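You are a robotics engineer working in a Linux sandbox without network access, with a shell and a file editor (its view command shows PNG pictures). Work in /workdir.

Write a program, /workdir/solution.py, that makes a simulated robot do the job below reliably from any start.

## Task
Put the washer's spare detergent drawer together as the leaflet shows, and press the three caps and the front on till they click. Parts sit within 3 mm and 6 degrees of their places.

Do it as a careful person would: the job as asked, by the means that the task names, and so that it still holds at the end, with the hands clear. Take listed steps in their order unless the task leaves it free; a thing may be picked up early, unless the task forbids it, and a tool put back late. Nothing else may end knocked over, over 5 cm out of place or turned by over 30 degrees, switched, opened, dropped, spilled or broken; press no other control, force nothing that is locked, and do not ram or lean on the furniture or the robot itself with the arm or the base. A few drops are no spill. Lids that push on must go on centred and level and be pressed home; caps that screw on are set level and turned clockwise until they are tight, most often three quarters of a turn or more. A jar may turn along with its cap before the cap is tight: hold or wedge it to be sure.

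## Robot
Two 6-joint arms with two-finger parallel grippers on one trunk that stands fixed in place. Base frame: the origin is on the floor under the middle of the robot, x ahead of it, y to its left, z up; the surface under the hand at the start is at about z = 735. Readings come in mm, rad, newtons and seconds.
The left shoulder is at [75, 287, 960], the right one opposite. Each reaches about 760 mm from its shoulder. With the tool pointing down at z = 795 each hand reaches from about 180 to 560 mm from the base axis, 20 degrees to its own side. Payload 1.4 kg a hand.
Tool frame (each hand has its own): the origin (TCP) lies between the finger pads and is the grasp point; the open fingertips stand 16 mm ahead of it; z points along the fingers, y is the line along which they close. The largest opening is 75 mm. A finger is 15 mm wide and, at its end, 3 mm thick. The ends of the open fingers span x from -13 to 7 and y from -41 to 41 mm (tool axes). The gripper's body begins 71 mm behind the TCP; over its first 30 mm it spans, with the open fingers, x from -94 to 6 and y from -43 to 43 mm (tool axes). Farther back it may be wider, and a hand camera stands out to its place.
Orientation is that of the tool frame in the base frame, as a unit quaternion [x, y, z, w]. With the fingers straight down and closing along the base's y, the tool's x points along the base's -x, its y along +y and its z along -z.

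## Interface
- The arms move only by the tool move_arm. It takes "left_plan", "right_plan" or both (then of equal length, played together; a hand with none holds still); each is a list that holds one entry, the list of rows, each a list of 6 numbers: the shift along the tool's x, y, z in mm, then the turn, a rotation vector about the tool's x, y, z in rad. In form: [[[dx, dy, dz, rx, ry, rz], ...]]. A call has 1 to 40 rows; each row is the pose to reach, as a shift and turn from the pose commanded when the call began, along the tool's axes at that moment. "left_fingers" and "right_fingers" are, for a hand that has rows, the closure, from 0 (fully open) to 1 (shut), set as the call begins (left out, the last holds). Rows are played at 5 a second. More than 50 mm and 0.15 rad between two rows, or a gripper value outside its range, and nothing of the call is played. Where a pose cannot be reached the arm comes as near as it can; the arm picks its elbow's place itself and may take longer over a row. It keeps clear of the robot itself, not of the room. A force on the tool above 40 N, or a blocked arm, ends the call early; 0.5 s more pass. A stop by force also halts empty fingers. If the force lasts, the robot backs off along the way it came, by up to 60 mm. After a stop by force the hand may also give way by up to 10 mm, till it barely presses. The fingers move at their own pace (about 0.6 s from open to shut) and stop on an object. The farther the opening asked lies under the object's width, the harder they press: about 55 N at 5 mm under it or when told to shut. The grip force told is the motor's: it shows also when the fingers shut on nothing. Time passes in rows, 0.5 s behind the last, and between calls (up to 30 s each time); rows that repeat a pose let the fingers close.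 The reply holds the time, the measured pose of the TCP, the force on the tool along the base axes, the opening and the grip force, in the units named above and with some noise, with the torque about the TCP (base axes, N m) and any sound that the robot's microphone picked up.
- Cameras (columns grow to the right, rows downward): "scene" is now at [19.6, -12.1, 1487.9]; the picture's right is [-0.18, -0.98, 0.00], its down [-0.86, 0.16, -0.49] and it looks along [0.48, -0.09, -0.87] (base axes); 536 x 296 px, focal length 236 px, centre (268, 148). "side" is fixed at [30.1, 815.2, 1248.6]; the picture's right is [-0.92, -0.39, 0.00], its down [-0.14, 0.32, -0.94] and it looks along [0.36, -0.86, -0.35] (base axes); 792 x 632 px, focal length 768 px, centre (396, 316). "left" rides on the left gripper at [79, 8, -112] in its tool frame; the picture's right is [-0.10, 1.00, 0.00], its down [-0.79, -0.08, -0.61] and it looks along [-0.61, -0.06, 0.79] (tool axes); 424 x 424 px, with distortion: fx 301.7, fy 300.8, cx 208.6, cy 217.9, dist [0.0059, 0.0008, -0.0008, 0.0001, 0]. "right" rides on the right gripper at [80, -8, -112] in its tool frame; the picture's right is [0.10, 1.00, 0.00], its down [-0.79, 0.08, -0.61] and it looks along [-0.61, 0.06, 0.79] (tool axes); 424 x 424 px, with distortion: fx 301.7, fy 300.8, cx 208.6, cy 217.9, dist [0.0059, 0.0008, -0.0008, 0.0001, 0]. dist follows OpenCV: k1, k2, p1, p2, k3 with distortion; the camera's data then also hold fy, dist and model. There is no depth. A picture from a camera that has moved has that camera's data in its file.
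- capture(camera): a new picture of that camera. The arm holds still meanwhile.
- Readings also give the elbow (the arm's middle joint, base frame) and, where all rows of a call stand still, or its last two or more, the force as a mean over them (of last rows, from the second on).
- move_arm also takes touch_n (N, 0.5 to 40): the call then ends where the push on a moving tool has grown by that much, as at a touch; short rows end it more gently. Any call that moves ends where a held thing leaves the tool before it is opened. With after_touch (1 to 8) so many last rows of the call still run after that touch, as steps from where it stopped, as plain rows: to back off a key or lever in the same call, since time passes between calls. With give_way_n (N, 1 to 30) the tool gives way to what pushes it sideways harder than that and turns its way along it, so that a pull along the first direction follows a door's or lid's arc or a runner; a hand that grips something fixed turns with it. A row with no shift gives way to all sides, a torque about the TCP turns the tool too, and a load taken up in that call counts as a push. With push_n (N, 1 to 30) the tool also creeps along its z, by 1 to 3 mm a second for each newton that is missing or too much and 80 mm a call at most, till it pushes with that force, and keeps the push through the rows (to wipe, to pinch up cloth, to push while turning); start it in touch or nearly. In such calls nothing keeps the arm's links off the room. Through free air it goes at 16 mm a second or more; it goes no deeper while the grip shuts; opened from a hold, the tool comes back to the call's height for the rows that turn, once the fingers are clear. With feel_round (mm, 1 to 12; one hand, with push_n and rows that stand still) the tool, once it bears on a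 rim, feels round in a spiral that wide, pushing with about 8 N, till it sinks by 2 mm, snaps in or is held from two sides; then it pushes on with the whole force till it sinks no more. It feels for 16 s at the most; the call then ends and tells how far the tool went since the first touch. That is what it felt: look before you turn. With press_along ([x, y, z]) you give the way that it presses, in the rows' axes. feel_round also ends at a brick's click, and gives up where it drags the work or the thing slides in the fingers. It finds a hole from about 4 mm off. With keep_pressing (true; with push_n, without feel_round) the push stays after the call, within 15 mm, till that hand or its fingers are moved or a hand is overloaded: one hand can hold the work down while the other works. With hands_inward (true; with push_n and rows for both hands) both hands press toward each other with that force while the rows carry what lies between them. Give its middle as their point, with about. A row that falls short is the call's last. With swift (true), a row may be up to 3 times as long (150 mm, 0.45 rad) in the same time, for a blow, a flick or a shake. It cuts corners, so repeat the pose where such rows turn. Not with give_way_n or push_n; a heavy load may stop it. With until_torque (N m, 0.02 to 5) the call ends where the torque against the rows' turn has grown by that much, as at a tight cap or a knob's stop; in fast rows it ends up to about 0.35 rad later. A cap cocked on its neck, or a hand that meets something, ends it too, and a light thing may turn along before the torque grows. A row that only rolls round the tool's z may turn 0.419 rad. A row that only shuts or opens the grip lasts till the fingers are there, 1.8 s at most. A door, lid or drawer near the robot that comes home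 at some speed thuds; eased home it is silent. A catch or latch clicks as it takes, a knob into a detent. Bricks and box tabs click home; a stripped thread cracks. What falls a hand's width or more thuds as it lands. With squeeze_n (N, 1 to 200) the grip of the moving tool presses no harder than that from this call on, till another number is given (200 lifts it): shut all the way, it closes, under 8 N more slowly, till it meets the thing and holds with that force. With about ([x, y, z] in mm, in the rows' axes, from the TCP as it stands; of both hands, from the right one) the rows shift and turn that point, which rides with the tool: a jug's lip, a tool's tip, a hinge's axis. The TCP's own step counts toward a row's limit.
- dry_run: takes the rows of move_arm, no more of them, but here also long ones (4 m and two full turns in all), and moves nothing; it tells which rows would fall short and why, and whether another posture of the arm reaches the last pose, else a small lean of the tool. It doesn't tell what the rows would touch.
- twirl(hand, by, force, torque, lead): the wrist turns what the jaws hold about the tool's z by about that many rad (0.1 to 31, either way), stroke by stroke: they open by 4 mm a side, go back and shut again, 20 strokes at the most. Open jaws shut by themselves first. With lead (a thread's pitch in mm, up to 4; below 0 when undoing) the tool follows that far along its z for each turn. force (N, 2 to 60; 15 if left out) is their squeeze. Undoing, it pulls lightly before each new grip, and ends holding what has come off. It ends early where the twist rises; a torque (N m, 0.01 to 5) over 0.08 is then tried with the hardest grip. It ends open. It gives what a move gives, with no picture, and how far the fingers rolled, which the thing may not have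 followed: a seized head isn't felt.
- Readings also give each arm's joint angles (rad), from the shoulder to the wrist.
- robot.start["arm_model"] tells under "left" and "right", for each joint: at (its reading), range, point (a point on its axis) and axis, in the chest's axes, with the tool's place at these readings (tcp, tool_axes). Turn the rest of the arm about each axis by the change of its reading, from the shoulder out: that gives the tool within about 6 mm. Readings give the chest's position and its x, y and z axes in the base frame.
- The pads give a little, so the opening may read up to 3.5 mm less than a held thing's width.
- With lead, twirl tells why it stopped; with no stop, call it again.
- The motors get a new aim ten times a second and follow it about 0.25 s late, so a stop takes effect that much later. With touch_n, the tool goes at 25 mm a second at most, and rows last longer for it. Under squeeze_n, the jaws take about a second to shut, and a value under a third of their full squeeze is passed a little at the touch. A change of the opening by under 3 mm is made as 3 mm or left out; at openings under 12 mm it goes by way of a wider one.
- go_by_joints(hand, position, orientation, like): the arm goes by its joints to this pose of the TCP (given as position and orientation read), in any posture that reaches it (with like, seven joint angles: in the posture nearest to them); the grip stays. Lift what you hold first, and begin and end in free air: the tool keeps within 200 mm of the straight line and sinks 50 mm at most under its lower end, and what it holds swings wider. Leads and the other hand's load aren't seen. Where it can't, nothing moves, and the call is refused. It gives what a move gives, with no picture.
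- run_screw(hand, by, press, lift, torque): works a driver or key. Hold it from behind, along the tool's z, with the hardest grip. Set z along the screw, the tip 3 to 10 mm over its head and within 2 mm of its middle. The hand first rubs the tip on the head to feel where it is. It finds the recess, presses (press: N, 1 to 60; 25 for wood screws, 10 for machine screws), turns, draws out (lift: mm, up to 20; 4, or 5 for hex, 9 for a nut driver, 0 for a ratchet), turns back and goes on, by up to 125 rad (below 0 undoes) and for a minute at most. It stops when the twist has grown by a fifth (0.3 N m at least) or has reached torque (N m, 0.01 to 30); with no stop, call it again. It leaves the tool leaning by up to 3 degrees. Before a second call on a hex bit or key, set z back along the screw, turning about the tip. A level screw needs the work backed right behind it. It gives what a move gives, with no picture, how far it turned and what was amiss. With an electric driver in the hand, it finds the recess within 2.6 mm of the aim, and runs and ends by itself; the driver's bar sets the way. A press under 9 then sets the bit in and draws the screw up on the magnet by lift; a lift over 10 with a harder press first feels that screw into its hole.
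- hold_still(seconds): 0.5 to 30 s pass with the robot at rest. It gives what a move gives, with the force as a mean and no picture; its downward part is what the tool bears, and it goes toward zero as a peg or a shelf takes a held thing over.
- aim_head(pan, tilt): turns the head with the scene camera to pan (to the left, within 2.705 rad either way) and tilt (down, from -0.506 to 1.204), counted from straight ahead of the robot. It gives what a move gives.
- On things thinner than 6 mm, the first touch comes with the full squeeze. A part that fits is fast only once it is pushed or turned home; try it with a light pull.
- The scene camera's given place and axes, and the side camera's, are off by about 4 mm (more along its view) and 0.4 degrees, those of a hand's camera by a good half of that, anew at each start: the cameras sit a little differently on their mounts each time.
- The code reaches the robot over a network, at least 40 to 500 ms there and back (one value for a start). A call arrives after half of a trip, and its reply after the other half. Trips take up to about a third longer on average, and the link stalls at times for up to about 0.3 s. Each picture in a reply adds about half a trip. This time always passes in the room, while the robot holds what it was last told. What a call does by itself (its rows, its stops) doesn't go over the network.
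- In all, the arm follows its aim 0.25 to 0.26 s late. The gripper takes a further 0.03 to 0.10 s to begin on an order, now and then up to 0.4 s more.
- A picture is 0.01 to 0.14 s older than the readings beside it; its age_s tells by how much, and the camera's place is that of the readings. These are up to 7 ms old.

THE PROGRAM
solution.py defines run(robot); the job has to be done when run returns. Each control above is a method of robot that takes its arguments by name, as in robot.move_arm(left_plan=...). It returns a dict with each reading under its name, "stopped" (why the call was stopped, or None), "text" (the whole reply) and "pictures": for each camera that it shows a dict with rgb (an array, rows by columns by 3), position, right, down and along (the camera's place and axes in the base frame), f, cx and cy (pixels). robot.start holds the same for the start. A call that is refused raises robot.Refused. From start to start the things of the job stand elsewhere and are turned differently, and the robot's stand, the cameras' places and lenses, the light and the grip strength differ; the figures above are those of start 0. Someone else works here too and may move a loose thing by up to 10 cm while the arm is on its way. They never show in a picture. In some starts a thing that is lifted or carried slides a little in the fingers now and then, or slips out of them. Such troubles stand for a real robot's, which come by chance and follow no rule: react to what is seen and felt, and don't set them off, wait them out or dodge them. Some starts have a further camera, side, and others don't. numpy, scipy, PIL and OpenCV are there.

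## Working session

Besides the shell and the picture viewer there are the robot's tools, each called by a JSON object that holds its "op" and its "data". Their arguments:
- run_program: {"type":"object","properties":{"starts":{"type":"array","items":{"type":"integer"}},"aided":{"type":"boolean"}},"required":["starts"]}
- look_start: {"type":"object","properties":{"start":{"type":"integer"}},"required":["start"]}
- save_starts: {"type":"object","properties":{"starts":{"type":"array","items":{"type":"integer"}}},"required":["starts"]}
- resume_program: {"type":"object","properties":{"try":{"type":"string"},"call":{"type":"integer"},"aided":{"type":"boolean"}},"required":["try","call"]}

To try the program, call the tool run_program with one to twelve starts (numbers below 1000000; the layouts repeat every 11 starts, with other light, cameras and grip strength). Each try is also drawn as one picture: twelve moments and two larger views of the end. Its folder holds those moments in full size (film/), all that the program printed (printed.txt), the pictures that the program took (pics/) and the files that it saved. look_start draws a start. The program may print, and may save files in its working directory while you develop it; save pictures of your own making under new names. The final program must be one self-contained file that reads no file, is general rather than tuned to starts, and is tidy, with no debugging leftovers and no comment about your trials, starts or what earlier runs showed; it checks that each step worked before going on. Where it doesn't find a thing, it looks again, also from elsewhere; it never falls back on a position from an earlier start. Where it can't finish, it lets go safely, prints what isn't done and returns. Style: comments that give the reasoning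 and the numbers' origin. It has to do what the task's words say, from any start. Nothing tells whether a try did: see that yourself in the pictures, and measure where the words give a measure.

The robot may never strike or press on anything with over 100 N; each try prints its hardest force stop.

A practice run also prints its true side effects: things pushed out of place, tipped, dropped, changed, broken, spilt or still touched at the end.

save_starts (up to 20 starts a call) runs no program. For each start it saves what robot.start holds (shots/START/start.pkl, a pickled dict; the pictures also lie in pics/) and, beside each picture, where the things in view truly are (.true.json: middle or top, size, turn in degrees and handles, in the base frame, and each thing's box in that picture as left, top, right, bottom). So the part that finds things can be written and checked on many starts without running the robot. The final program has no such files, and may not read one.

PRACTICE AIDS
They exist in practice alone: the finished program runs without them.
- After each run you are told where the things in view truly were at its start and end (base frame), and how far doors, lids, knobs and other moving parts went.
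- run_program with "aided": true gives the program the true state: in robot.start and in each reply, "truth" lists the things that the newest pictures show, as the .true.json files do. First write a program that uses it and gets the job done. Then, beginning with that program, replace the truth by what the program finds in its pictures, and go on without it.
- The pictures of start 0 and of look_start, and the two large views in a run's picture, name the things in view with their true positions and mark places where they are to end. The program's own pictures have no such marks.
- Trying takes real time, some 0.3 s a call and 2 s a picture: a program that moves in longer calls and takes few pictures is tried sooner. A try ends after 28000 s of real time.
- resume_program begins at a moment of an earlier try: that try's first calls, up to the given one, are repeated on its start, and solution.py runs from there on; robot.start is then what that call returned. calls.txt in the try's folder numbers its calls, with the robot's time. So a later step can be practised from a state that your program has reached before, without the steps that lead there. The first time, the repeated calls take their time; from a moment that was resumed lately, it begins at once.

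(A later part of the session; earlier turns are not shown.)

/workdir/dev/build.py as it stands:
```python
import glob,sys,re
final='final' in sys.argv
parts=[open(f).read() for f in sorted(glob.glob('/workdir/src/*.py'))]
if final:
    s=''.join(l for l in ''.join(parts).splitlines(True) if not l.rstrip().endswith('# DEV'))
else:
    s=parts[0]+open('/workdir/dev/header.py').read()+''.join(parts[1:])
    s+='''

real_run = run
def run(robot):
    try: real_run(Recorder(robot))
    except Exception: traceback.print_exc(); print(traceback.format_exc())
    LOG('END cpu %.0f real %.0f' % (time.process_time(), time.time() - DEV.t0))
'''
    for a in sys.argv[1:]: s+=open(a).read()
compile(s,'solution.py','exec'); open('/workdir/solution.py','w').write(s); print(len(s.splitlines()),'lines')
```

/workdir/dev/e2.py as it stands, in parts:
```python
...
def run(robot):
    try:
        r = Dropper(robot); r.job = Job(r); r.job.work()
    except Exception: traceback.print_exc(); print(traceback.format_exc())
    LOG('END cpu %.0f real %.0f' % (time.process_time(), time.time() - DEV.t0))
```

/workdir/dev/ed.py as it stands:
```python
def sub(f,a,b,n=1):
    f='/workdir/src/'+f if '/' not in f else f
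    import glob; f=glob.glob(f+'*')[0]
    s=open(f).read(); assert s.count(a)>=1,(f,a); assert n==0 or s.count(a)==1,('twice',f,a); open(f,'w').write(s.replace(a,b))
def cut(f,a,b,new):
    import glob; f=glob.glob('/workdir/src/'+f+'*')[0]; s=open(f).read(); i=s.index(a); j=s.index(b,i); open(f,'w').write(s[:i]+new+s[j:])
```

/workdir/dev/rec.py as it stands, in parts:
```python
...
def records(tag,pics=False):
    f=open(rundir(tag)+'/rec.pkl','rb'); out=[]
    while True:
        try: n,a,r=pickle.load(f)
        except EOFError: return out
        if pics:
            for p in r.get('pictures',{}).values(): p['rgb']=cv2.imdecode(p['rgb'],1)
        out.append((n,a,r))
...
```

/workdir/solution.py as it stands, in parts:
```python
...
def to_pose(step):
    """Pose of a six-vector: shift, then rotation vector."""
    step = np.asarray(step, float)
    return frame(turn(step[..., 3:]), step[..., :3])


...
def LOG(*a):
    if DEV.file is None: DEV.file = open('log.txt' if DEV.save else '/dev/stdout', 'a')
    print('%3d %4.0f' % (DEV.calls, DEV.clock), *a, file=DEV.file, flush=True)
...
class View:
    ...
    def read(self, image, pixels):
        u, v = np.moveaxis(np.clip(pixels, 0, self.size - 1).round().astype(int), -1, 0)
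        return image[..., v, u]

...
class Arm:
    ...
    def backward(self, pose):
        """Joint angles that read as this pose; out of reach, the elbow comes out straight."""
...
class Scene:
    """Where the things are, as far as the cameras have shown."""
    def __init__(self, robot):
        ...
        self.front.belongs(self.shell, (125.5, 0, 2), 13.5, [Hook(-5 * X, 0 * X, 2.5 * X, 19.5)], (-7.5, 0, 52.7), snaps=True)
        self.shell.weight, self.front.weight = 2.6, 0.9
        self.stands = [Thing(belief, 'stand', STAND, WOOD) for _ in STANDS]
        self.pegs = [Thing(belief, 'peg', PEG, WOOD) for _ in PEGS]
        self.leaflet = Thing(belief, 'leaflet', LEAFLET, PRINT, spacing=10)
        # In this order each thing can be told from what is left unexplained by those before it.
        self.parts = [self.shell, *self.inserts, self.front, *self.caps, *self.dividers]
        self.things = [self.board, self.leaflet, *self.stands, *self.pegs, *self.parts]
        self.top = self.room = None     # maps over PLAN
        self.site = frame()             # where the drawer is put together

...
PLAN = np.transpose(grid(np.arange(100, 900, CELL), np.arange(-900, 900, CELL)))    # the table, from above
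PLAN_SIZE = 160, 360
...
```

```bash
cd /workdir/dev; export OMP_NUM_THREADS=1; rm -rf ../runs/014_*; cat > /tmp/e.py <<'E'
import sys; sys.path.insert(0,'/workdir/dev')
from ed import *
sub('60','self.top = self.room = None     # maps over PLAN','self.top = self.room = np.full(PLAN_SIZE, 1000.)        # maps over PLAN')
for f in 'e2.py','build.py':
    sub('/workdir/dev/'+f,'except Exception: traceback.print_exc(); print(traceback.format_exc())','except Exception: LOG(traceback.format_exc()); print("CRASH", traceback.format_exc().splitlines()[-1])')
E
python3 /tmp/e.py; cd ..; python3 dev/build.py dev/e2.py; cat > dev/smoke.py <<'E'
# control-flow smoke test: a kinematic robot whose cameras replay recorded pictures
import sys,os; sys.path.insert(0,'/workdir/dev')
from rec import records
os.makedirs('/tmp/smoke',exist_ok=True); os.chdir('/tmp/smoke'); os.system('rm -f *')
R=records('13:0',True); g={}; exec(compile(open('/workdir/solution.py').read(),'solution.py','exec'),g); globals().update(g)
class Robot:
    class Refused(Exception): pass
    def __init__(s):
        s.start=R[0][2]; s.r={k:v for k,v in s.start.items() if k!='pictures'}; s.r.update(stopped=None,text=''); s.arms={a.side:a for a in Scene(s).arms}; s.n=0
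        s.pics={c:[r['pictures'][c] for n,a,r in R if n=='capture' and a['camera']==c] for c in('left','right','scene')}
    def move_arm(s,**k):
        side='left' if 'left_plan' in k else 'right'; a=s.arms[side]; a.command=T=a.command@to_pose(k[side+'_plan'][0][-1])
        s.r=dict(s.r); s.r[side+'_position']=T[:3,3]; s.r[side+'_orientation']=Rotation.from_matrix(T[:3,:3]).as_quat()
        s.r[side+'_joint angles']=np.insert(a.backward(T)*a.signs+(0,0,0,0,np.pi/2,0),2,0); s.r['clock']+=1
        if side+'_fingers' in k: s.r[side+'_width']=75*(1-k[side+'_fingers'])
        return s.r
    def go_by_joints(s,**k): return s.r
    def aim_head(s,**k): return s.r
    def capture(s,camera):
        s.n+=1
        if s.n>int(sys.argv[1]): raise SystemExit
        p=s.pics[camera]; return dict(pictures={camera:p.pop(0) if len(p)>1 and camera!='scene' else p[0]})
g['run'](Robot())
E
timeout 500 python3 dev/smoke.py 30; cut -c1-140 /tmp/smoke/log.txt | tail -40
```

```text
2067 lines
the shell isn't rightly between the fingers
 38   21       follow green insert 0.74 jump 4.0 0.1
 38   21       follow yellow insert 0.84 jump 6.5 0.0
 38   21       follow blue insert 0.85 jump 12.0 0.3
 38   21       follow front 0.67 jump 11.5 0.0
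 38   21       follow green cap 0.76 jump 54.9 0.6
 38   21       follow yellow cap 0.38 jump 69.6 0.1
 38   21       follow blue cap 0.75 jump 61.4 0.2
 40   22       follow shell 0.03 jump 1.6 2.4
 40   22       hunt shell 0.35 False ()
 42   23       follow shell 0.03 jump 1.3 1.0
 42   23       hunt shell 0.35 False ()
 44   24       hunt shell 0.35 False ()
 47   26       hunt shell 0.35 False ()
 50   28       hunt shell 0.35 False ()
 53   30       hunt shell 0.35 False ()
 56   32       hunt shell 0.35 False ()
 59   34       hunt shell 0.35 False ()
 62   36       hunt shell 0.35 False ()
 64   37       hunt shell 0.35 False ()
 66   38       hunt shell 0.39 True (True,)
 66   38       follow shell 0.73 jump 0.8 1.8
 66   38   hop shell right 2.3 3 lean 17 last True [280.   0. 735.]
 68   39       follow shell 0.08 jump 1.5 0.6
 70   40       follow shell 0.06 jump 0.7 0.5
 70   40       hunt shell 0.35 False ()
 72   41       follow shell 0.05 jump 0.8 0.8
 72   41       hunt shell 0.35 False ()
 75   42       hunt shell 0.68 True (False,)
 75   42       follow shell 0.74 jump 1.7 0.0
 75   42       follow green insert 0.74 jump 3.5 0.0
 75   42       follow yellow insert 0.84 jump 6.3 0.0
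 75   42       follow blue insert 0.85 jump 12.4 0.2
 75   42       follow front 0.67 jump 11.6 0.0
 75   42       follow green cap 0.76 jump 56.0 0.5
 75   42       follow yellow cap 0.37 jump 70.0 0.0
 75   42       follow blue cap 0.74 jump 60.1 0.2
 77   43       follow shell -0.01 jump 5.7 3.1
 77   43       hunt shell 0.35 False ()
 79   44       follow shell -0.00 jump 3.6 2.1
 79   44       hunt shell 0.35 False ()
```

{"op": "run_program", "data": {"starts": [11,12,13,14,15,16,17,18,19,20,21], "aided": true}}

```text
start 11: the program ran to its end; ended at 614 s after 244 calls; force stops 0; side effects: none; picture: runs/015_start11/film.png
truly, at the start (base frame, mm): detergent drawer shell middle [445.0, -33.0, 762.0], turned -81.0 degrees; divider middle [454.0, -320.0, 772.0], turned -81.0 degrees; divider middle [463.0, -380.0, 772.0], turned -81.0 degrees; green insert middle [433.0, 139.0, 767.0], turned -148.0 degrees; yellow insert middle [373.0, 229.0, 767.0], turned -90.0 degrees; blue insert middle [556.0, 261.0, 766.0], turned 158.0 degrees; green siphon cap middle [533.0, -504.0, 745.0], turned -20.0 degrees; yellow siphon cap middle [542.0, -306.0, 765.0], turned -81.0 degrees; blue siphon cap middle [459.0, 267.0, 765.0], turned -81.0 degrees; drawer front middle [511.0, -208.0, 761.0], turned -79.0 degrees; washer drawer parts board middle [476.0, -39.0, 745.0], turned -81.0 degrees
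truly, at the end (base frame, mm): detergent drawer shell middle [258.0, -17.0, 753.0], turned 96.0 degrees; divider middle [294.0, -68.0, 767.0], turned -84.0 degrees; divider middle [287.0, -8.0, 746.0], turned -170.0 degrees; green insert middle [296.0, -27.0, 775.0], turned 96.0 degrees; yellow insert middle [227.0, -27.0, 779.0], turned 96.0 degrees; blue insert middle [221.0, 49.0, 762.0], turned -84.0 degrees; green siphon cap middle [533.0, -504.0, 745.0], turned -20.0 degrees; yellow siphon cap middle [542.0, -306.0, 765.0], turned -81.0 degrees; blue siphon cap middle [459.0, 268.0, 765.0], turned -81.0 degrees; drawer front middle [511.0, -208.0, 761.0], turned -70.0 degrees; small folded t-shirt middle [308.0, 777.0, 766.0], turned -89.0 degrees; small folded t-shirt middle [307.0, 780.0, 745.0], turned -91.0 degrees
the right arm halted: forced drop
the left arm halted: forced drop
the left arm halted: forced drop
CRASH ValueError: zero-size array to reduction operation minimum which has no identity

start 12: the program ran to its end; ended at 1876 s after 733 calls; force stops 0; side effects: none; picture: runs/015_start12/film.png
truly, at the start (base frame, mm): detergent drawer shell middle [515.0, -128.0, 762.0], turned -90.0 degrees; divider middle [480.0, -413.0, 772.0], turned -90.0 degrees; divider middle [480.0, -473.0, 772.0], turned -90.0 degrees; green insert middle [371.0, -233.0, 758.0], turned 152.0 degrees; yellow insert middle [562.0, 63.0, 767.0], turned -32.0 degrees; blue insert middle [659.0, 74.0, 767.0], turned 2.0 degrees; green siphon cap middle [585.0, -564.0, 745.0], turned -2.0 degrees; yellow siphon cap middle [570.0, -413.0, 765.0], turned -90.0 degrees; blue siphon cap middle [559.0, 168.0, 755.0], turned 62.0 degrees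; drawer front middle [513.0, -350.0, 761.0], turned -82.0 degrees; small orange t-shirt middle [551.0, 418.0, 766.0], its own corners (two of the hem, then the upper outer ends) [[519.0, 407.0, 744.0], [545.0, 400.0, 736.0], [609.0, 332.0, 736.0], [524.0, 518.0, 737.0]], the middle of its top edge [595.0, 435.0, 737.0], 21% lying open; small folded t-shirt middle [358.0, 677.0, 766.0], turned -89.0 degrees; small folded t-shirt middle [357.0, 680.0, 745.0], turned -91.0 degrees
truly, at the end (base frame, mm): detergent drawer shell middle [282.0, -1.0, 753.0], turned 90.0 degrees; divider middle [311.0, -82.0, 753.0], turned 20.0 degrees; divider middle [312.0, 29.0, 767.0], turned -90.0 degrees; green insert middle [252.0, -81.0, 776.0], turned -90.0 degrees; yellow insert middle [251.0, -8.0, 762.0], turned 90.0 degrees; blue insert middle [251.0, 67.0, 762.0], turned -89.0 degrees; green siphon cap middle [585.0, -564.0, 745.0], turned -2.0 degrees; yellow siphon cap middle [251.0, -8.0, 778.0], turned 94.0 degrees; blue siphon cap middle [251.0, 67.0, 778.0], turned 85.0 degrees; drawer front middle [282.0, 127.0, 765.0], turned 90.0 degrees; small folded t-shirt middle [358.0, 677.0, 766.0], turned -89.0 degrees; small folded t-shirt middle [357.0, 680.0, 745.0], turned -91.0 degrees
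the right arm halted: forced drop
the right arm halted: forced drop
the right arm halted: forced drop
the left arm halted: forced drop
the green insert is not to be seen
the green insert is not to be seen
the green insert is not to be seen
the right arm halted: forced drop
the yellow cap won't go in
the yellow cap won't go in
Not done: green insert, green cap, first divider

start 13: the program ran to its end; ended at 104 s after 37 calls; force stops 0; side effects: dd drawer is still touched; picture: runs/015_start13/film.png
truly, at the start (base frame, mm): detergent drawer shell middle [442.0, 236.0, 762.0], turned -12.0 degrees; divider middle [477.0, -36.0, 772.0], turned -90.0 degrees; divider middle [477.0, -96.0, 772.0], turned -90.0 degrees; green insert middle [485.0, 441.0, 767.0], turned 19.0 degrees; yellow insert middle [433.0, 593.0, 767.0], turned -122.0 degrees; blue insert middle [667.0, 374.0, 765.0], turned -19.0 degrees; green siphon cap middle [552.0, -201.0, 745.0], turned -65.0 degrees; yellow siphon cap middle [567.0, -35.0, 765.0], turned -90.0 degrees; blue siphon cap middle [568.0, 545.0, 765.0], turned -90.0 degrees; drawer front middle [514.0, 39.0, 761.0], turned -128.0 degrees; washer drawer parts board middle [540.0, 240.0, 745.0], turned -90.0 degrees
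truly, at the end (base frame, mm): detergent drawer shell middle [52.0, 584.0, 975.0], turned 174.0 degrees; divider middle [477.0, -36.0, 772.0], turned -90.0 degrees; divider middle [477.0, -96.0, 772.0], turned -90.0 degrees; green insert middle [485.0, 441.0, 767.0], turned 19.0 degrees; yellow insert middle [433.0, 593.0, 767.0], turned -122.0 degrees; blue insert middle [667.0, 374.0, 765.0], turned -19.0 degrees; green siphon cap middle [552.0, -201.0, 745.0], turned -65.0 degrees; yellow siphon cap middle [567.0, -35.0, 765.0], turned -90.0 degrees; blue siphon cap middle [568.0, 545.0, 765.0], turned -90.0 degrees; drawer front middle [514.0, 39.0, 761.0], turned -105.0 degrees
the left arm halted: forced drop
CRASH ValueError: attempt to get argmin of an empty sequence

start 14: the program ran to its end; ended at 1398 s after 634 calls; force stops 0; side effects: none; picture: runs/015_start14/film.png
truly, at the start (base frame, mm): detergent drawer shell middle [453.0, -54.0, 762.0], turned -86.0 degrees; divider middle [437.0, -341.0, 772.0], turned -86.0 degrees; divider middle [441.0, -400.0, 772.0], turned -86.0 degrees; green insert middle [591.0, 0.0, 767.0], turned 137.0 degrees; yellow insert middle [433.0, 187.0, 767.0], turned 9.0 degrees; blue insert middle [582.0, 206.0, 767.0], turned -144.0 degrees; green siphon cap middle [541.0, -433.0, 755.0], turned -177.0 degrees; yellow siphon cap middle [527.0, -335.0, 765.0], turned -86.0 degrees; blue siphon cap middle [494.0, 244.0, 765.0], turned -86.0 degrees; drawer front middle [467.0, -263.0, 770.0], turned -86.0 degrees; small orange t-shirt middle [501.0, 518.0, 766.0], its own corners (two of the hem, then the upper outer ends) [[469.0, 507.0, 744.0], [495.0, 500.0, 736.0], [559.0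, 432.0, 736.0], [474.0, 618.0, 737.0]], the middle of its top edge [545.0, 535.0, 737.0], 21% lying open; small folded t-shirt middle [308.0, 777.0, 766.0], turned -89.0 degrees; small folded t-shirt middle [307.0, 780.0, 745.0], turned -91.0 degrees
truly, at the end (base frame, mm): detergent drawer shell middle [274.0, 8.0, 753.0], turned 91.0 degrees; divider middle [304.0, -47.0, 767.0], turned -89.0 degrees; divider middle [305.0, 34.0, 767.0], turned -99.0 degrees; green insert middle [244.0, -75.0, 762.0], turned 91.0 degrees; yellow insert middle [244.0, 2.0, 762.0], turned -89.0 degrees; blue insert middle [242.0, 76.0, 762.0], turned 91.0 degrees; green siphon cap middle [244.0, -75.0, 778.0], turned 103.0 degrees; yellow siphon cap middle [244.0, 2.0, 778.0], turned -43.0 degrees; blue siphon cap middle [242.0, 76.0, 778.0], turned -169.0 degrees; drawer front middle [271.0, 136.0, 765.0], turned 91.0 degrees; small folded t-shirt middle [308.0, 777.0, 766.0], turned -89.0 degrees; small folded t-shirt middle [307.0, 780.0, 745.0], turned -91.0 degrees
the right arm halted: forced drop
the second divider can't be gripped
the second divider can't be gripped
the second divider can't be gripped
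the left arm halted: forced drop
the left arm halted: forced drop
the left arm halted: forced drop
the right arm halted: forced drop
Not done: second divider

start 15: the program ran to its end; ended at 2203 s after 828 calls; force stops 0; side effects: none; picture: runs/015_start15/film.png
truly, at the start (base frame, mm): detergent drawer shell middle [456.0, -11.0, 762.0], turned -91.0 degrees; divider middle [415.0, -295.0, 772.0], turned -91.0 degrees; divider middle [414.0, -355.0, 772.0], turned -91.0 degrees; green insert middle [381.0, 210.0, 767.0], turned -14.0 degrees; yellow insert middle [454.0, 390.0, 763.0], turned -106.0 degrees; blue insert middle [600.0, -93.0, 767.0], turned 73.0 degrees; green siphon cap middle [486.0, -369.0, 755.0], turned 89.0 degrees; yellow siphon cap middle [505.0, -297.0, 765.0], turned -91.0 degrees; blue siphon cap middle [523.0, 283.0, 765.0], turned -91.0 degrees; drawer front middle [452.0, -221.0, 770.0], turned -91.0 degrees; small orange t-shirt middle [501.0, 568.0, 766.0], its own corners (two of the hem, then the upper outer ends) [[469.0, 557.0, 744.0], [495.0, 550.0, 736.0], [559.0, 482.0, 736.0], [474.0, 668.0, 737.0]], the middle of its top edge [545.0, 585.0, 737.0], 21% lying open; small folded t-shirt middle [308.0, 827.0, 766.0], turned -89.0 degrees
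truly, at the end (base frame, mm): detergent drawer shell middle [294.0, -36.0, 753.0], turned -90.0 degrees; divider middle [264.0, 35.0, 753.0], turned 180.0 degrees; divider middle [262.0, -46.0, 748.0], turned -3.0 degrees; green insert middle [325.0, 45.0, 762.0], turned 90.0 degrees; yellow insert middle [325.0, -30.0, 762.0], turned -90.0 degrees; blue insert middle [324.0, -105.0, 762.0], turned -90.0 degrees; green siphon cap middle [325.0, 45.0, 778.0], turned 78.0 degrees; yellow siphon cap middle [325.0, -30.0, 778.0], turned 99.0 degrees; blue siphon cap middle [324.0, -105.0, 778.0], turned -131.0 degrees; drawer front middle [293.0, -164.0, 765.0], turned -90.0 degrees; small folded t-shirt middle [308.0, 827.0, 766.0], turned -89.0 degrees; small folded t-shirt middle [307.0, 830.0, 745.0], turned -91.0 degrees
the left arm halted: stopped in row 7 (left hand): the held thing left the tool; the commanded pose is now the measured one
the right arm halted: forced drop
the right arm halted: forced drop
the second divider is not to be seen
the left arm halted: forced drop
the left arm halted: forced drop
the right arm halted: forced drop
the right arm halted: forced drop
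Not done: first divider, second divider

start 16: the program ran to its end; ended at 1574 s after 628 calls; force stops 0; side effects: none; picture: runs/015_start16/film.png
truly, at the start (base frame, mm): detergent drawer shell middle [434.0, 243.0, 762.0], turned -37.0 degrees; divider middle [478.0, -25.0, 772.0], turned -90.0 degrees; divider middle [478.0, -85.0, 772.0], turned -90.0 degrees; green insert middle [671.0, 260.0, 765.0], turned -74.0 degrees; yellow insert middle [398.0, 622.0, 763.0], turned -59.0 degrees; blue insert middle [524.0, 441.0, 767.0], turned 125.0 degrees; green siphon cap middle [568.0, -85.0, 765.0], turned -90.0 degrees; yellow siphon cap middle [568.0, -25.0, 765.0], turned -90.0 degrees; blue siphon cap middle [572.0, 533.0, 755.0], turned -170.0 degrees; drawer front middle [509.0, 53.0, 761.0], turned -94.0 degrees; washer drawer parts board middle [543.0, 250.0, 745.0], turned -90.0 degrees
truly, at the end (base frame, mm): detergent drawer shell middle [331.0, 10.0, 753.0], turned 97.0 degrees; divider middle [368.0, -41.0, 767.0], turned -83.0 degrees; divider middle [525.0, -87.0, 754.0], turned 0.0 degrees; green insert middle [311.0, -73.0, 762.0], turned -83.0 degrees; yellow insert middle [301.0, 1.0, 762.0], turned 97.0 degrees; blue insert middle [293.0, 76.0, 762.0], turned 97.0 degrees; green siphon cap middle [311.0, -73.0, 778.0], turned -14.0 degrees; yellow siphon cap middle [301.0, 1.0, 778.0], turned 103.0 degrees; blue siphon cap middle [293.0, 76.0, 778.0], turned -50.0 degrees; drawer front middle [316.0, 138.0, 765.0], turned 97.0 degrees
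the right arm halted: forced drop
the left arm halted: forced drop
the left arm halted: forced drop
the left arm halted: forced drop
the left arm halted: forced drop
Not done: second divider

start 17: the program ran to its end; ended at 1591 s after 712 calls; force stops 0; side effects: none; picture: runs/015_start17/film.png
truly, at the start (base frame, mm): detergent drawer shell middle [548.0, 6.0, 762.0], turned 79.0 degrees; divider middle [445.0, -269.0, 772.0], turned -88.0 degrees; divider middle [446.0, -329.0, 772.0], turned -88.0 degrees; green insert middle [627.0, 241.0, 765.0], turned -9.0 degrees; yellow insert middle [542.0, 359.0, 767.0], turned -56.0 degrees; blue insert middle [260.0, 265.0, 758.0], turned 69.0 degrees; green siphon cap middle [536.0, -326.0, 765.0], turned -88.0 degrees; yellow siphon cap middle [518.0, -235.0, 755.0], turned 24.0 degrees; blue siphon cap middle [512.0, 234.0, 755.0], turned -71.0 degrees; drawer front middle [478.0, -193.0, 770.0], turned -88.0 degrees; washer drawer parts board middle [503.0, 8.0, 745.0], turned -88.0 degrees
truly, at the end (base frame, mm): detergent drawer shell middle [290.0, -6.0, 753.0], turned 80.0 degrees; divider middle [310.0, -65.0, 767.0], turned -100.0 degrees; divider middle [318.0, -20.0, 740.0], turned -6.0 degrees; green insert middle [319.0, 409.0, 758.0], turned 180.0 degrees; yellow insert middle [258.0, -6.0, 762.0], turned -100.0 degrees; blue insert middle [273.0, 68.0, 762.0], turned -100.0 degrees; green siphon cap middle [537.0, -326.0, 765.0], turned -88.0 degrees; yellow siphon cap middle [258.0, -6.0, 778.0], turned 47.0 degrees; blue siphon cap middle [273.0, 68.0, 778.0], turned 77.0 degrees; drawer front middle [313.0, 121.0, 767.0], turned 80.0 degrees; small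 folded t-shirt middle [308.0, 827.0, 766.0], turned -89.0 degrees; small folded t-shirt middle [307.0, 830.0, 745.0], turned -91.0 degrees
the right arm halted: forced drop
the right arm halted: forced drop
the left arm halted: forced drop
the left arm halted: forced drop
the left arm halted: stopped in row 28 (left hand): the held thing left the tool; the commanded pose is now the measured one
the left arm halted: out of reach
the left arm halted: out of reach
the left arm halted: forced drop
the right arm halted: forced drop
the right arm halted: stopped in row 6 (right hand): the held thing left the tool; the commanded pose is now the measured one
the right arm halted: forced drop
Not done: green insert, green cap, second divider

start 18: the program ran to its end; ended at 2328 s after 840 calls; force stops 0; side effects: none; picture: runs/015_start18/film.png
truly, at the start (base frame, mm): detergent drawer shell middle [504.0, 154.0, 762.0], turned -9.0 degrees; divider middle [498.0, -124.0, 772.0], turned -87.0 degrees; divider middle [501.0, -184.0, 772.0], turned -87.0 degrees; green insert middle [636.0, 313.0, 767.0], turned 71.0 degrees; yellow insert middle [461.0, 503.0, 767.0], turned -175.0 degrees; blue insert middle [641.0, 469.0, 767.0], turned 92.0 degrees; green siphon cap middle [590.0, -288.0, 745.0], turned -85.0 degrees; yellow siphon cap middle [588.0, -120.0, 765.0], turned -87.0 degrees; blue siphon cap middle [553.0, 379.0, 755.0], turned 132.0 degrees; drawer front middle [530.0, -47.0, 770.0], turned -87.0 degrees; washer drawer parts board middle [550.0, 154.0, 745.0], turned -87.0 degrees
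truly, at the end (base frame, mm): detergent drawer shell middle [300.0, 10.0, 753.0], turned -69.0 degrees; divider middle [264.0, 21.0, 748.0], turned -3.0 degrees; divider middle [271.0, 1.0, 740.0], turned 159.0 degrees; green insert middle [300.0, 97.0, 762.0], turned 112.0 degrees; yellow insert middle [326.0, 28.0, 762.0], turned 111.0 degrees; blue insert middle [354.0, -42.0, 762.0], turned 111.0 degrees; green siphon cap middle [300.0, 97.0, 778.0], turned 109.0 degrees; yellow siphon cap middle [326.0, 28.0, 778.0], turned 120.0 degrees; blue siphon cap middle [354.0, -42.0, 778.0], turned 73.0 degrees; drawer front middle [357.0, -157.0, 751.0], turned -70.0 degrees
the right arm halted: forced drop
the right arm halted: forced drop
the first divider doesn't keep still
the second divider is not to be seen
the left arm halted: forced drop
the left arm halted: forced drop
the left arm halted: forced drop
the left arm halted: forced drop
the right arm halted: forced drop
the right arm halted: stopped in row 16 (right hand): the held thing left the tool; the commanded pose is now the measured one
Not done: front, first divider, second divider

start 19: the program ran to its end; ended at 2472 s after 919 calls; force stops 0; side effects: none; picture: runs/015_start19/film.png
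truly, at the start (base frame, mm): detergent drawer shell middle [588.0, 43.0, 762.0], turned 74.0 degrees; divider middle [487.0, -229.0, 772.0], turned -92.0 degrees; divider middle [485.0, -289.0, 772.0], turned -92.0 degrees; green insert middle [370.0, 200.0, 758.0], turned -175.0 degrees; yellow insert middle [324.0, 374.0, 758.0], turned -162.0 degrees; blue insert middle [521.0, 442.0, 764.0], turned -82.0 degrees; green siphon cap middle [573.0, -359.0, 745.0], turned -168.0 degrees; yellow siphon cap middle [577.0, -231.0, 765.0], turned -92.0 degrees; blue siphon cap middle [596.0, 293.0, 755.0], turned 90.0 degrees; drawer front middle [524.0, -155.0, 770.0], turned -92.0 degrees; washer drawer parts board middle [560.0, 44.0, 745.0], turned -92.0 degrees
truly, at the end (base frame, mm): detergent drawer shell middle [301.0, -18.0, 753.0], turned 90.0 degrees; divider middle [329.0, -43.0, 750.0], turned 162.0 degrees; divider middle [330.0, -7.0, 754.0], turned -138.0 degrees; green insert middle [271.0, -98.0, 762.0], turned 90.0 degrees; yellow insert middle [270.0, -24.0, 762.0], turned 90.0 degrees; blue insert middle [269.0, 51.0, 762.0], turned -90.0 degrees; green siphon cap middle [271.0, -98.0, 778.0], turned 139.0 degrees; yellow siphon cap middle [270.0, -24.0, 778.0], turned 107.0 degrees; blue siphon cap middle [269.0, 51.0, 778.0], turned 56.0 degrees; drawer front middle [301.0, 110.0, 765.0], turned 90.0 degrees
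the right arm halted: forced drop
the right arm halted: forced drop
the right arm halted: forced drop
the first divider can't be gripped
the left arm halted: forced drop
the left arm halted: forced drop
the green insert or its seat is not to be seen
the yellow cap doesn't lie in the fingers as it should
the right arm halted: forced drop
the left arm halted: forced drop
the blue cap doesn't lie in the fingers as it should
Not done: first divider, second divider

start 20: the program ran to its end; ended at 1511 s after 615 calls; force stops 0; side effects: none; picture: runs/015_start20/film.png
truly, at the start (base frame, mm): detergent drawer shell middle [578.0, 38.0, 762.0], turned 5.0 degrees; divider middle [478.0, -225.0, 772.0], turned -90.0 degrees; divider middle [478.0, -285.0, 772.0], turned -90.0 degrees; green insert middle [393.0, 144.0, 763.0], turned 19.0 degrees; yellow insert middle [342.0, 412.0, 758.0], turned -122.0 degrees; blue insert middle [261.0, 156.0, 758.0], turned -48.0 degrees; green siphon cap middle [578.0, -298.0, 755.0], turned 24.0 degrees; yellow siphon cap middle [568.0, -225.0, 765.0], turned -90.0 degrees; blue siphon cap middle [591.0, 315.0, 754.0], turned 60.0 degrees; drawer front middle [543.0, -125.0, 761.0], turned -36.0 degrees; washer drawer parts board middle [543.0, 50.0, 745.0], turned -90.0 degrees
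truly, at the end (base frame, mm): detergent drawer shell middle [337.0, -42.0, 753.0], turned -85.0 degrees; divider middle [301.0, 10.0, 767.0], turned -85.0 degrees; divider middle [308.0, -74.0, 767.0], turned -85.0 degrees; green insert middle [360.0, 41.0, 762.0], turned 94.0 degrees; yellow insert middle [370.0, 482.0, 763.0], turned -130.0 degrees; blue insert middle [373.0, -108.0, 762.0], turned 95.0 degrees; green siphon cap middle [360.0, 41.0, 778.0], turned 15.0 degrees; yellow siphon cap middle [569.0, -224.0, 765.0], turned -90.0 degrees; blue siphon cap middle [373.0, -108.0, 778.0], turned -117.0 degrees; drawer front middle [347.0, -170.0, 765.0], turned -85.0 degrees
the right arm halted: forced drop
the left arm halted: stopped in row 9 (left hand): the held thing left the tool; the commanded pose is now the measured one
the right arm halted: stopped in row 7 (right hand): the held thing left the tool; the commanded pose is now the measured one
the right arm halted: forced drop
the left arm halted: forced drop
the left arm halted: stopped in row 9 (left hand): the held thing left the tool; the commanded pose is now the measured one
the yellow insert isn't rightly between the fingers
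the yellow insert isn't rightly between the fingers
the right arm halted: stopped in row 6 (right hand): the held thing left the tool; the commanded pose is now the measured one
Not done: yellow insert, yellow cap

start 21: the program ran to its end; ended at 1570 s after 705 calls; force stops 0; side effects: none; picture: runs/015_start21/film.png
truly, at the start (base frame, mm): detergent drawer shell middle [588.0, 40.0, 762.0], turned 3.0 degrees; divider middle [470.0, -214.0, 772.0], turned -93.0 degrees; divider middle [466.0, -274.0, 772.0], turned -93.0 degrees; green insert middle [511.0, 259.0, 767.0], turned 2.0 degrees; yellow insert middle [552.0, 431.0, 767.0], turned 178.0 degrees; blue insert middle [668.0, 239.0, 767.0], turned -76.0 degrees; green siphon cap middle [545.0, -304.0, 755.0], turned 88.0 degrees; yellow siphon cap middle [559.0, -219.0, 765.0], turned -93.0 degrees; blue siphon cap middle [590.0, 271.0, 755.0], turned -29.0 degrees; drawer front middle [498.0, -141.0, 761.0], turned -68.0 degrees; small orange t-shirt middle [551.0, 618.0, 766.0], its own corners (two of the hem, then the upper outer ends) [[519.0, 607.0, 744.0], [545.0, 600.0, 736.0], [609.0, 532.0, 736.0], [524.0, 718.0, 737.0]], the middle of its top edge [595.0, 635.0, 737.0], 21% lying open
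truly, at the end (base frame, mm): detergent drawer shell middle [314.0, 8.0, 753.0], turned -89.0 degrees; divider middle [460.0, -240.0, 757.0], turned 14.0 degrees; divider middle [284.0, -23.0, 767.0], turned -89.0 degrees; green insert middle [343.0, 90.0, 762.0], turned -90.0 degrees; yellow insert middle [344.0, 15.0, 762.0], turned 91.0 degrees; blue insert middle [345.0, -61.0, 762.0], turned 91.0 degrees; green siphon cap middle [343.0, 90.0, 778.0], turned 129.0 degrees; yellow siphon cap middle [344.0, 15.0, 778.0], turned 100.0 degrees; blue siphon cap middle [345.0, -61.0, 778.0], turned -36.0 degrees; drawer front middle [315.0, -121.0, 765.0], turned -90.0 degrees
the right arm halted: forced drop
the left arm halted: forced drop
the right arm halted: forced drop
the left arm halted: forced drop
the right arm halted: forced drop
Not done: first divider
```

```bash
cd /workdir && ls && ls src dev runs | head -120 && wc -l src/*
```

```text
dev
m.jpg
m.png
m0.png
m1.png
m3.png
m9.png
m_scene.png
m_side.png
pics
runs
shots
solution.py
src
src_011
src_013
start0
tl.py
y.png
z.png
dev:
build.py
cal4.pkl
camposes.pkl
camposes.py
cases.pkl
colG.pkl
colfit.py
colstat.pkl
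colstat.py
crop.py
data.py
dry2.pkl
e1.py
e2.py
ed.py
events.py
f2.pkl
fit0.py
fit_0.pkl
fit_1.pkl
fit_10.pkl
fit_12.pkl
fit_15.pkl
fit_2.pkl
fit_3.pkl
fit_5.pkl
fit_6.pkl
fit_7.pkl
fit_8.pkl
fit_9.pkl
front.pkl
header.py
ins.pkl
kin0.py
kin1.py
lag.py
lib.py
lib2.py
lib3.py
m_cap.py
m_div.py
m_finger.py
m_front.py
m_front2.py
m_front3.py
m_front4.py
m_ins.py
m_leaf.py
m_shell.py
m_shell2.py
mkcases.py
mont.py
mv.py
names.py
o0.txt
o1.txt
parts0.py
rec.py
shellC.pkl
shellfit.pkl
smoke.py
t.py
t10.py
t11.py
t12.py
t13.py
t14.py
t15.py
t16.py
t17.py
t18.py
t19.py
t2.py
t20.py
t21.py
t3.py
t4.py
t5.py
t6.py
t7.py
t8.py
t9.py
t_col.py
t_hand.py
t_head.py
t_map.py
t_plan.py
x1.py
x2.py
x3.py
x4.py
x5.py
zoomfit.py

runs:
002_start4
003_start4
004_start4
005_start4
006_start13
006_start4
006_start7
007_start4
008_start0
008_start1
008_start10
008_start12
008_start15
008_start2
008_start3
008_start5
008_start6
008_start7
008_start8
008_start9
009_start4
009_start6
010_start4
010_start8
   105 src/10_geom.py
    78 src/20_shape.py
    49 src/25_parts.py
   217 src/30_view.py
    88 src/40_belief.py
   297 src/50_arm.py
   451 src/60_things.py
   228 src/70_plan.py
   453 src/80_job.py
  1966 total
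```

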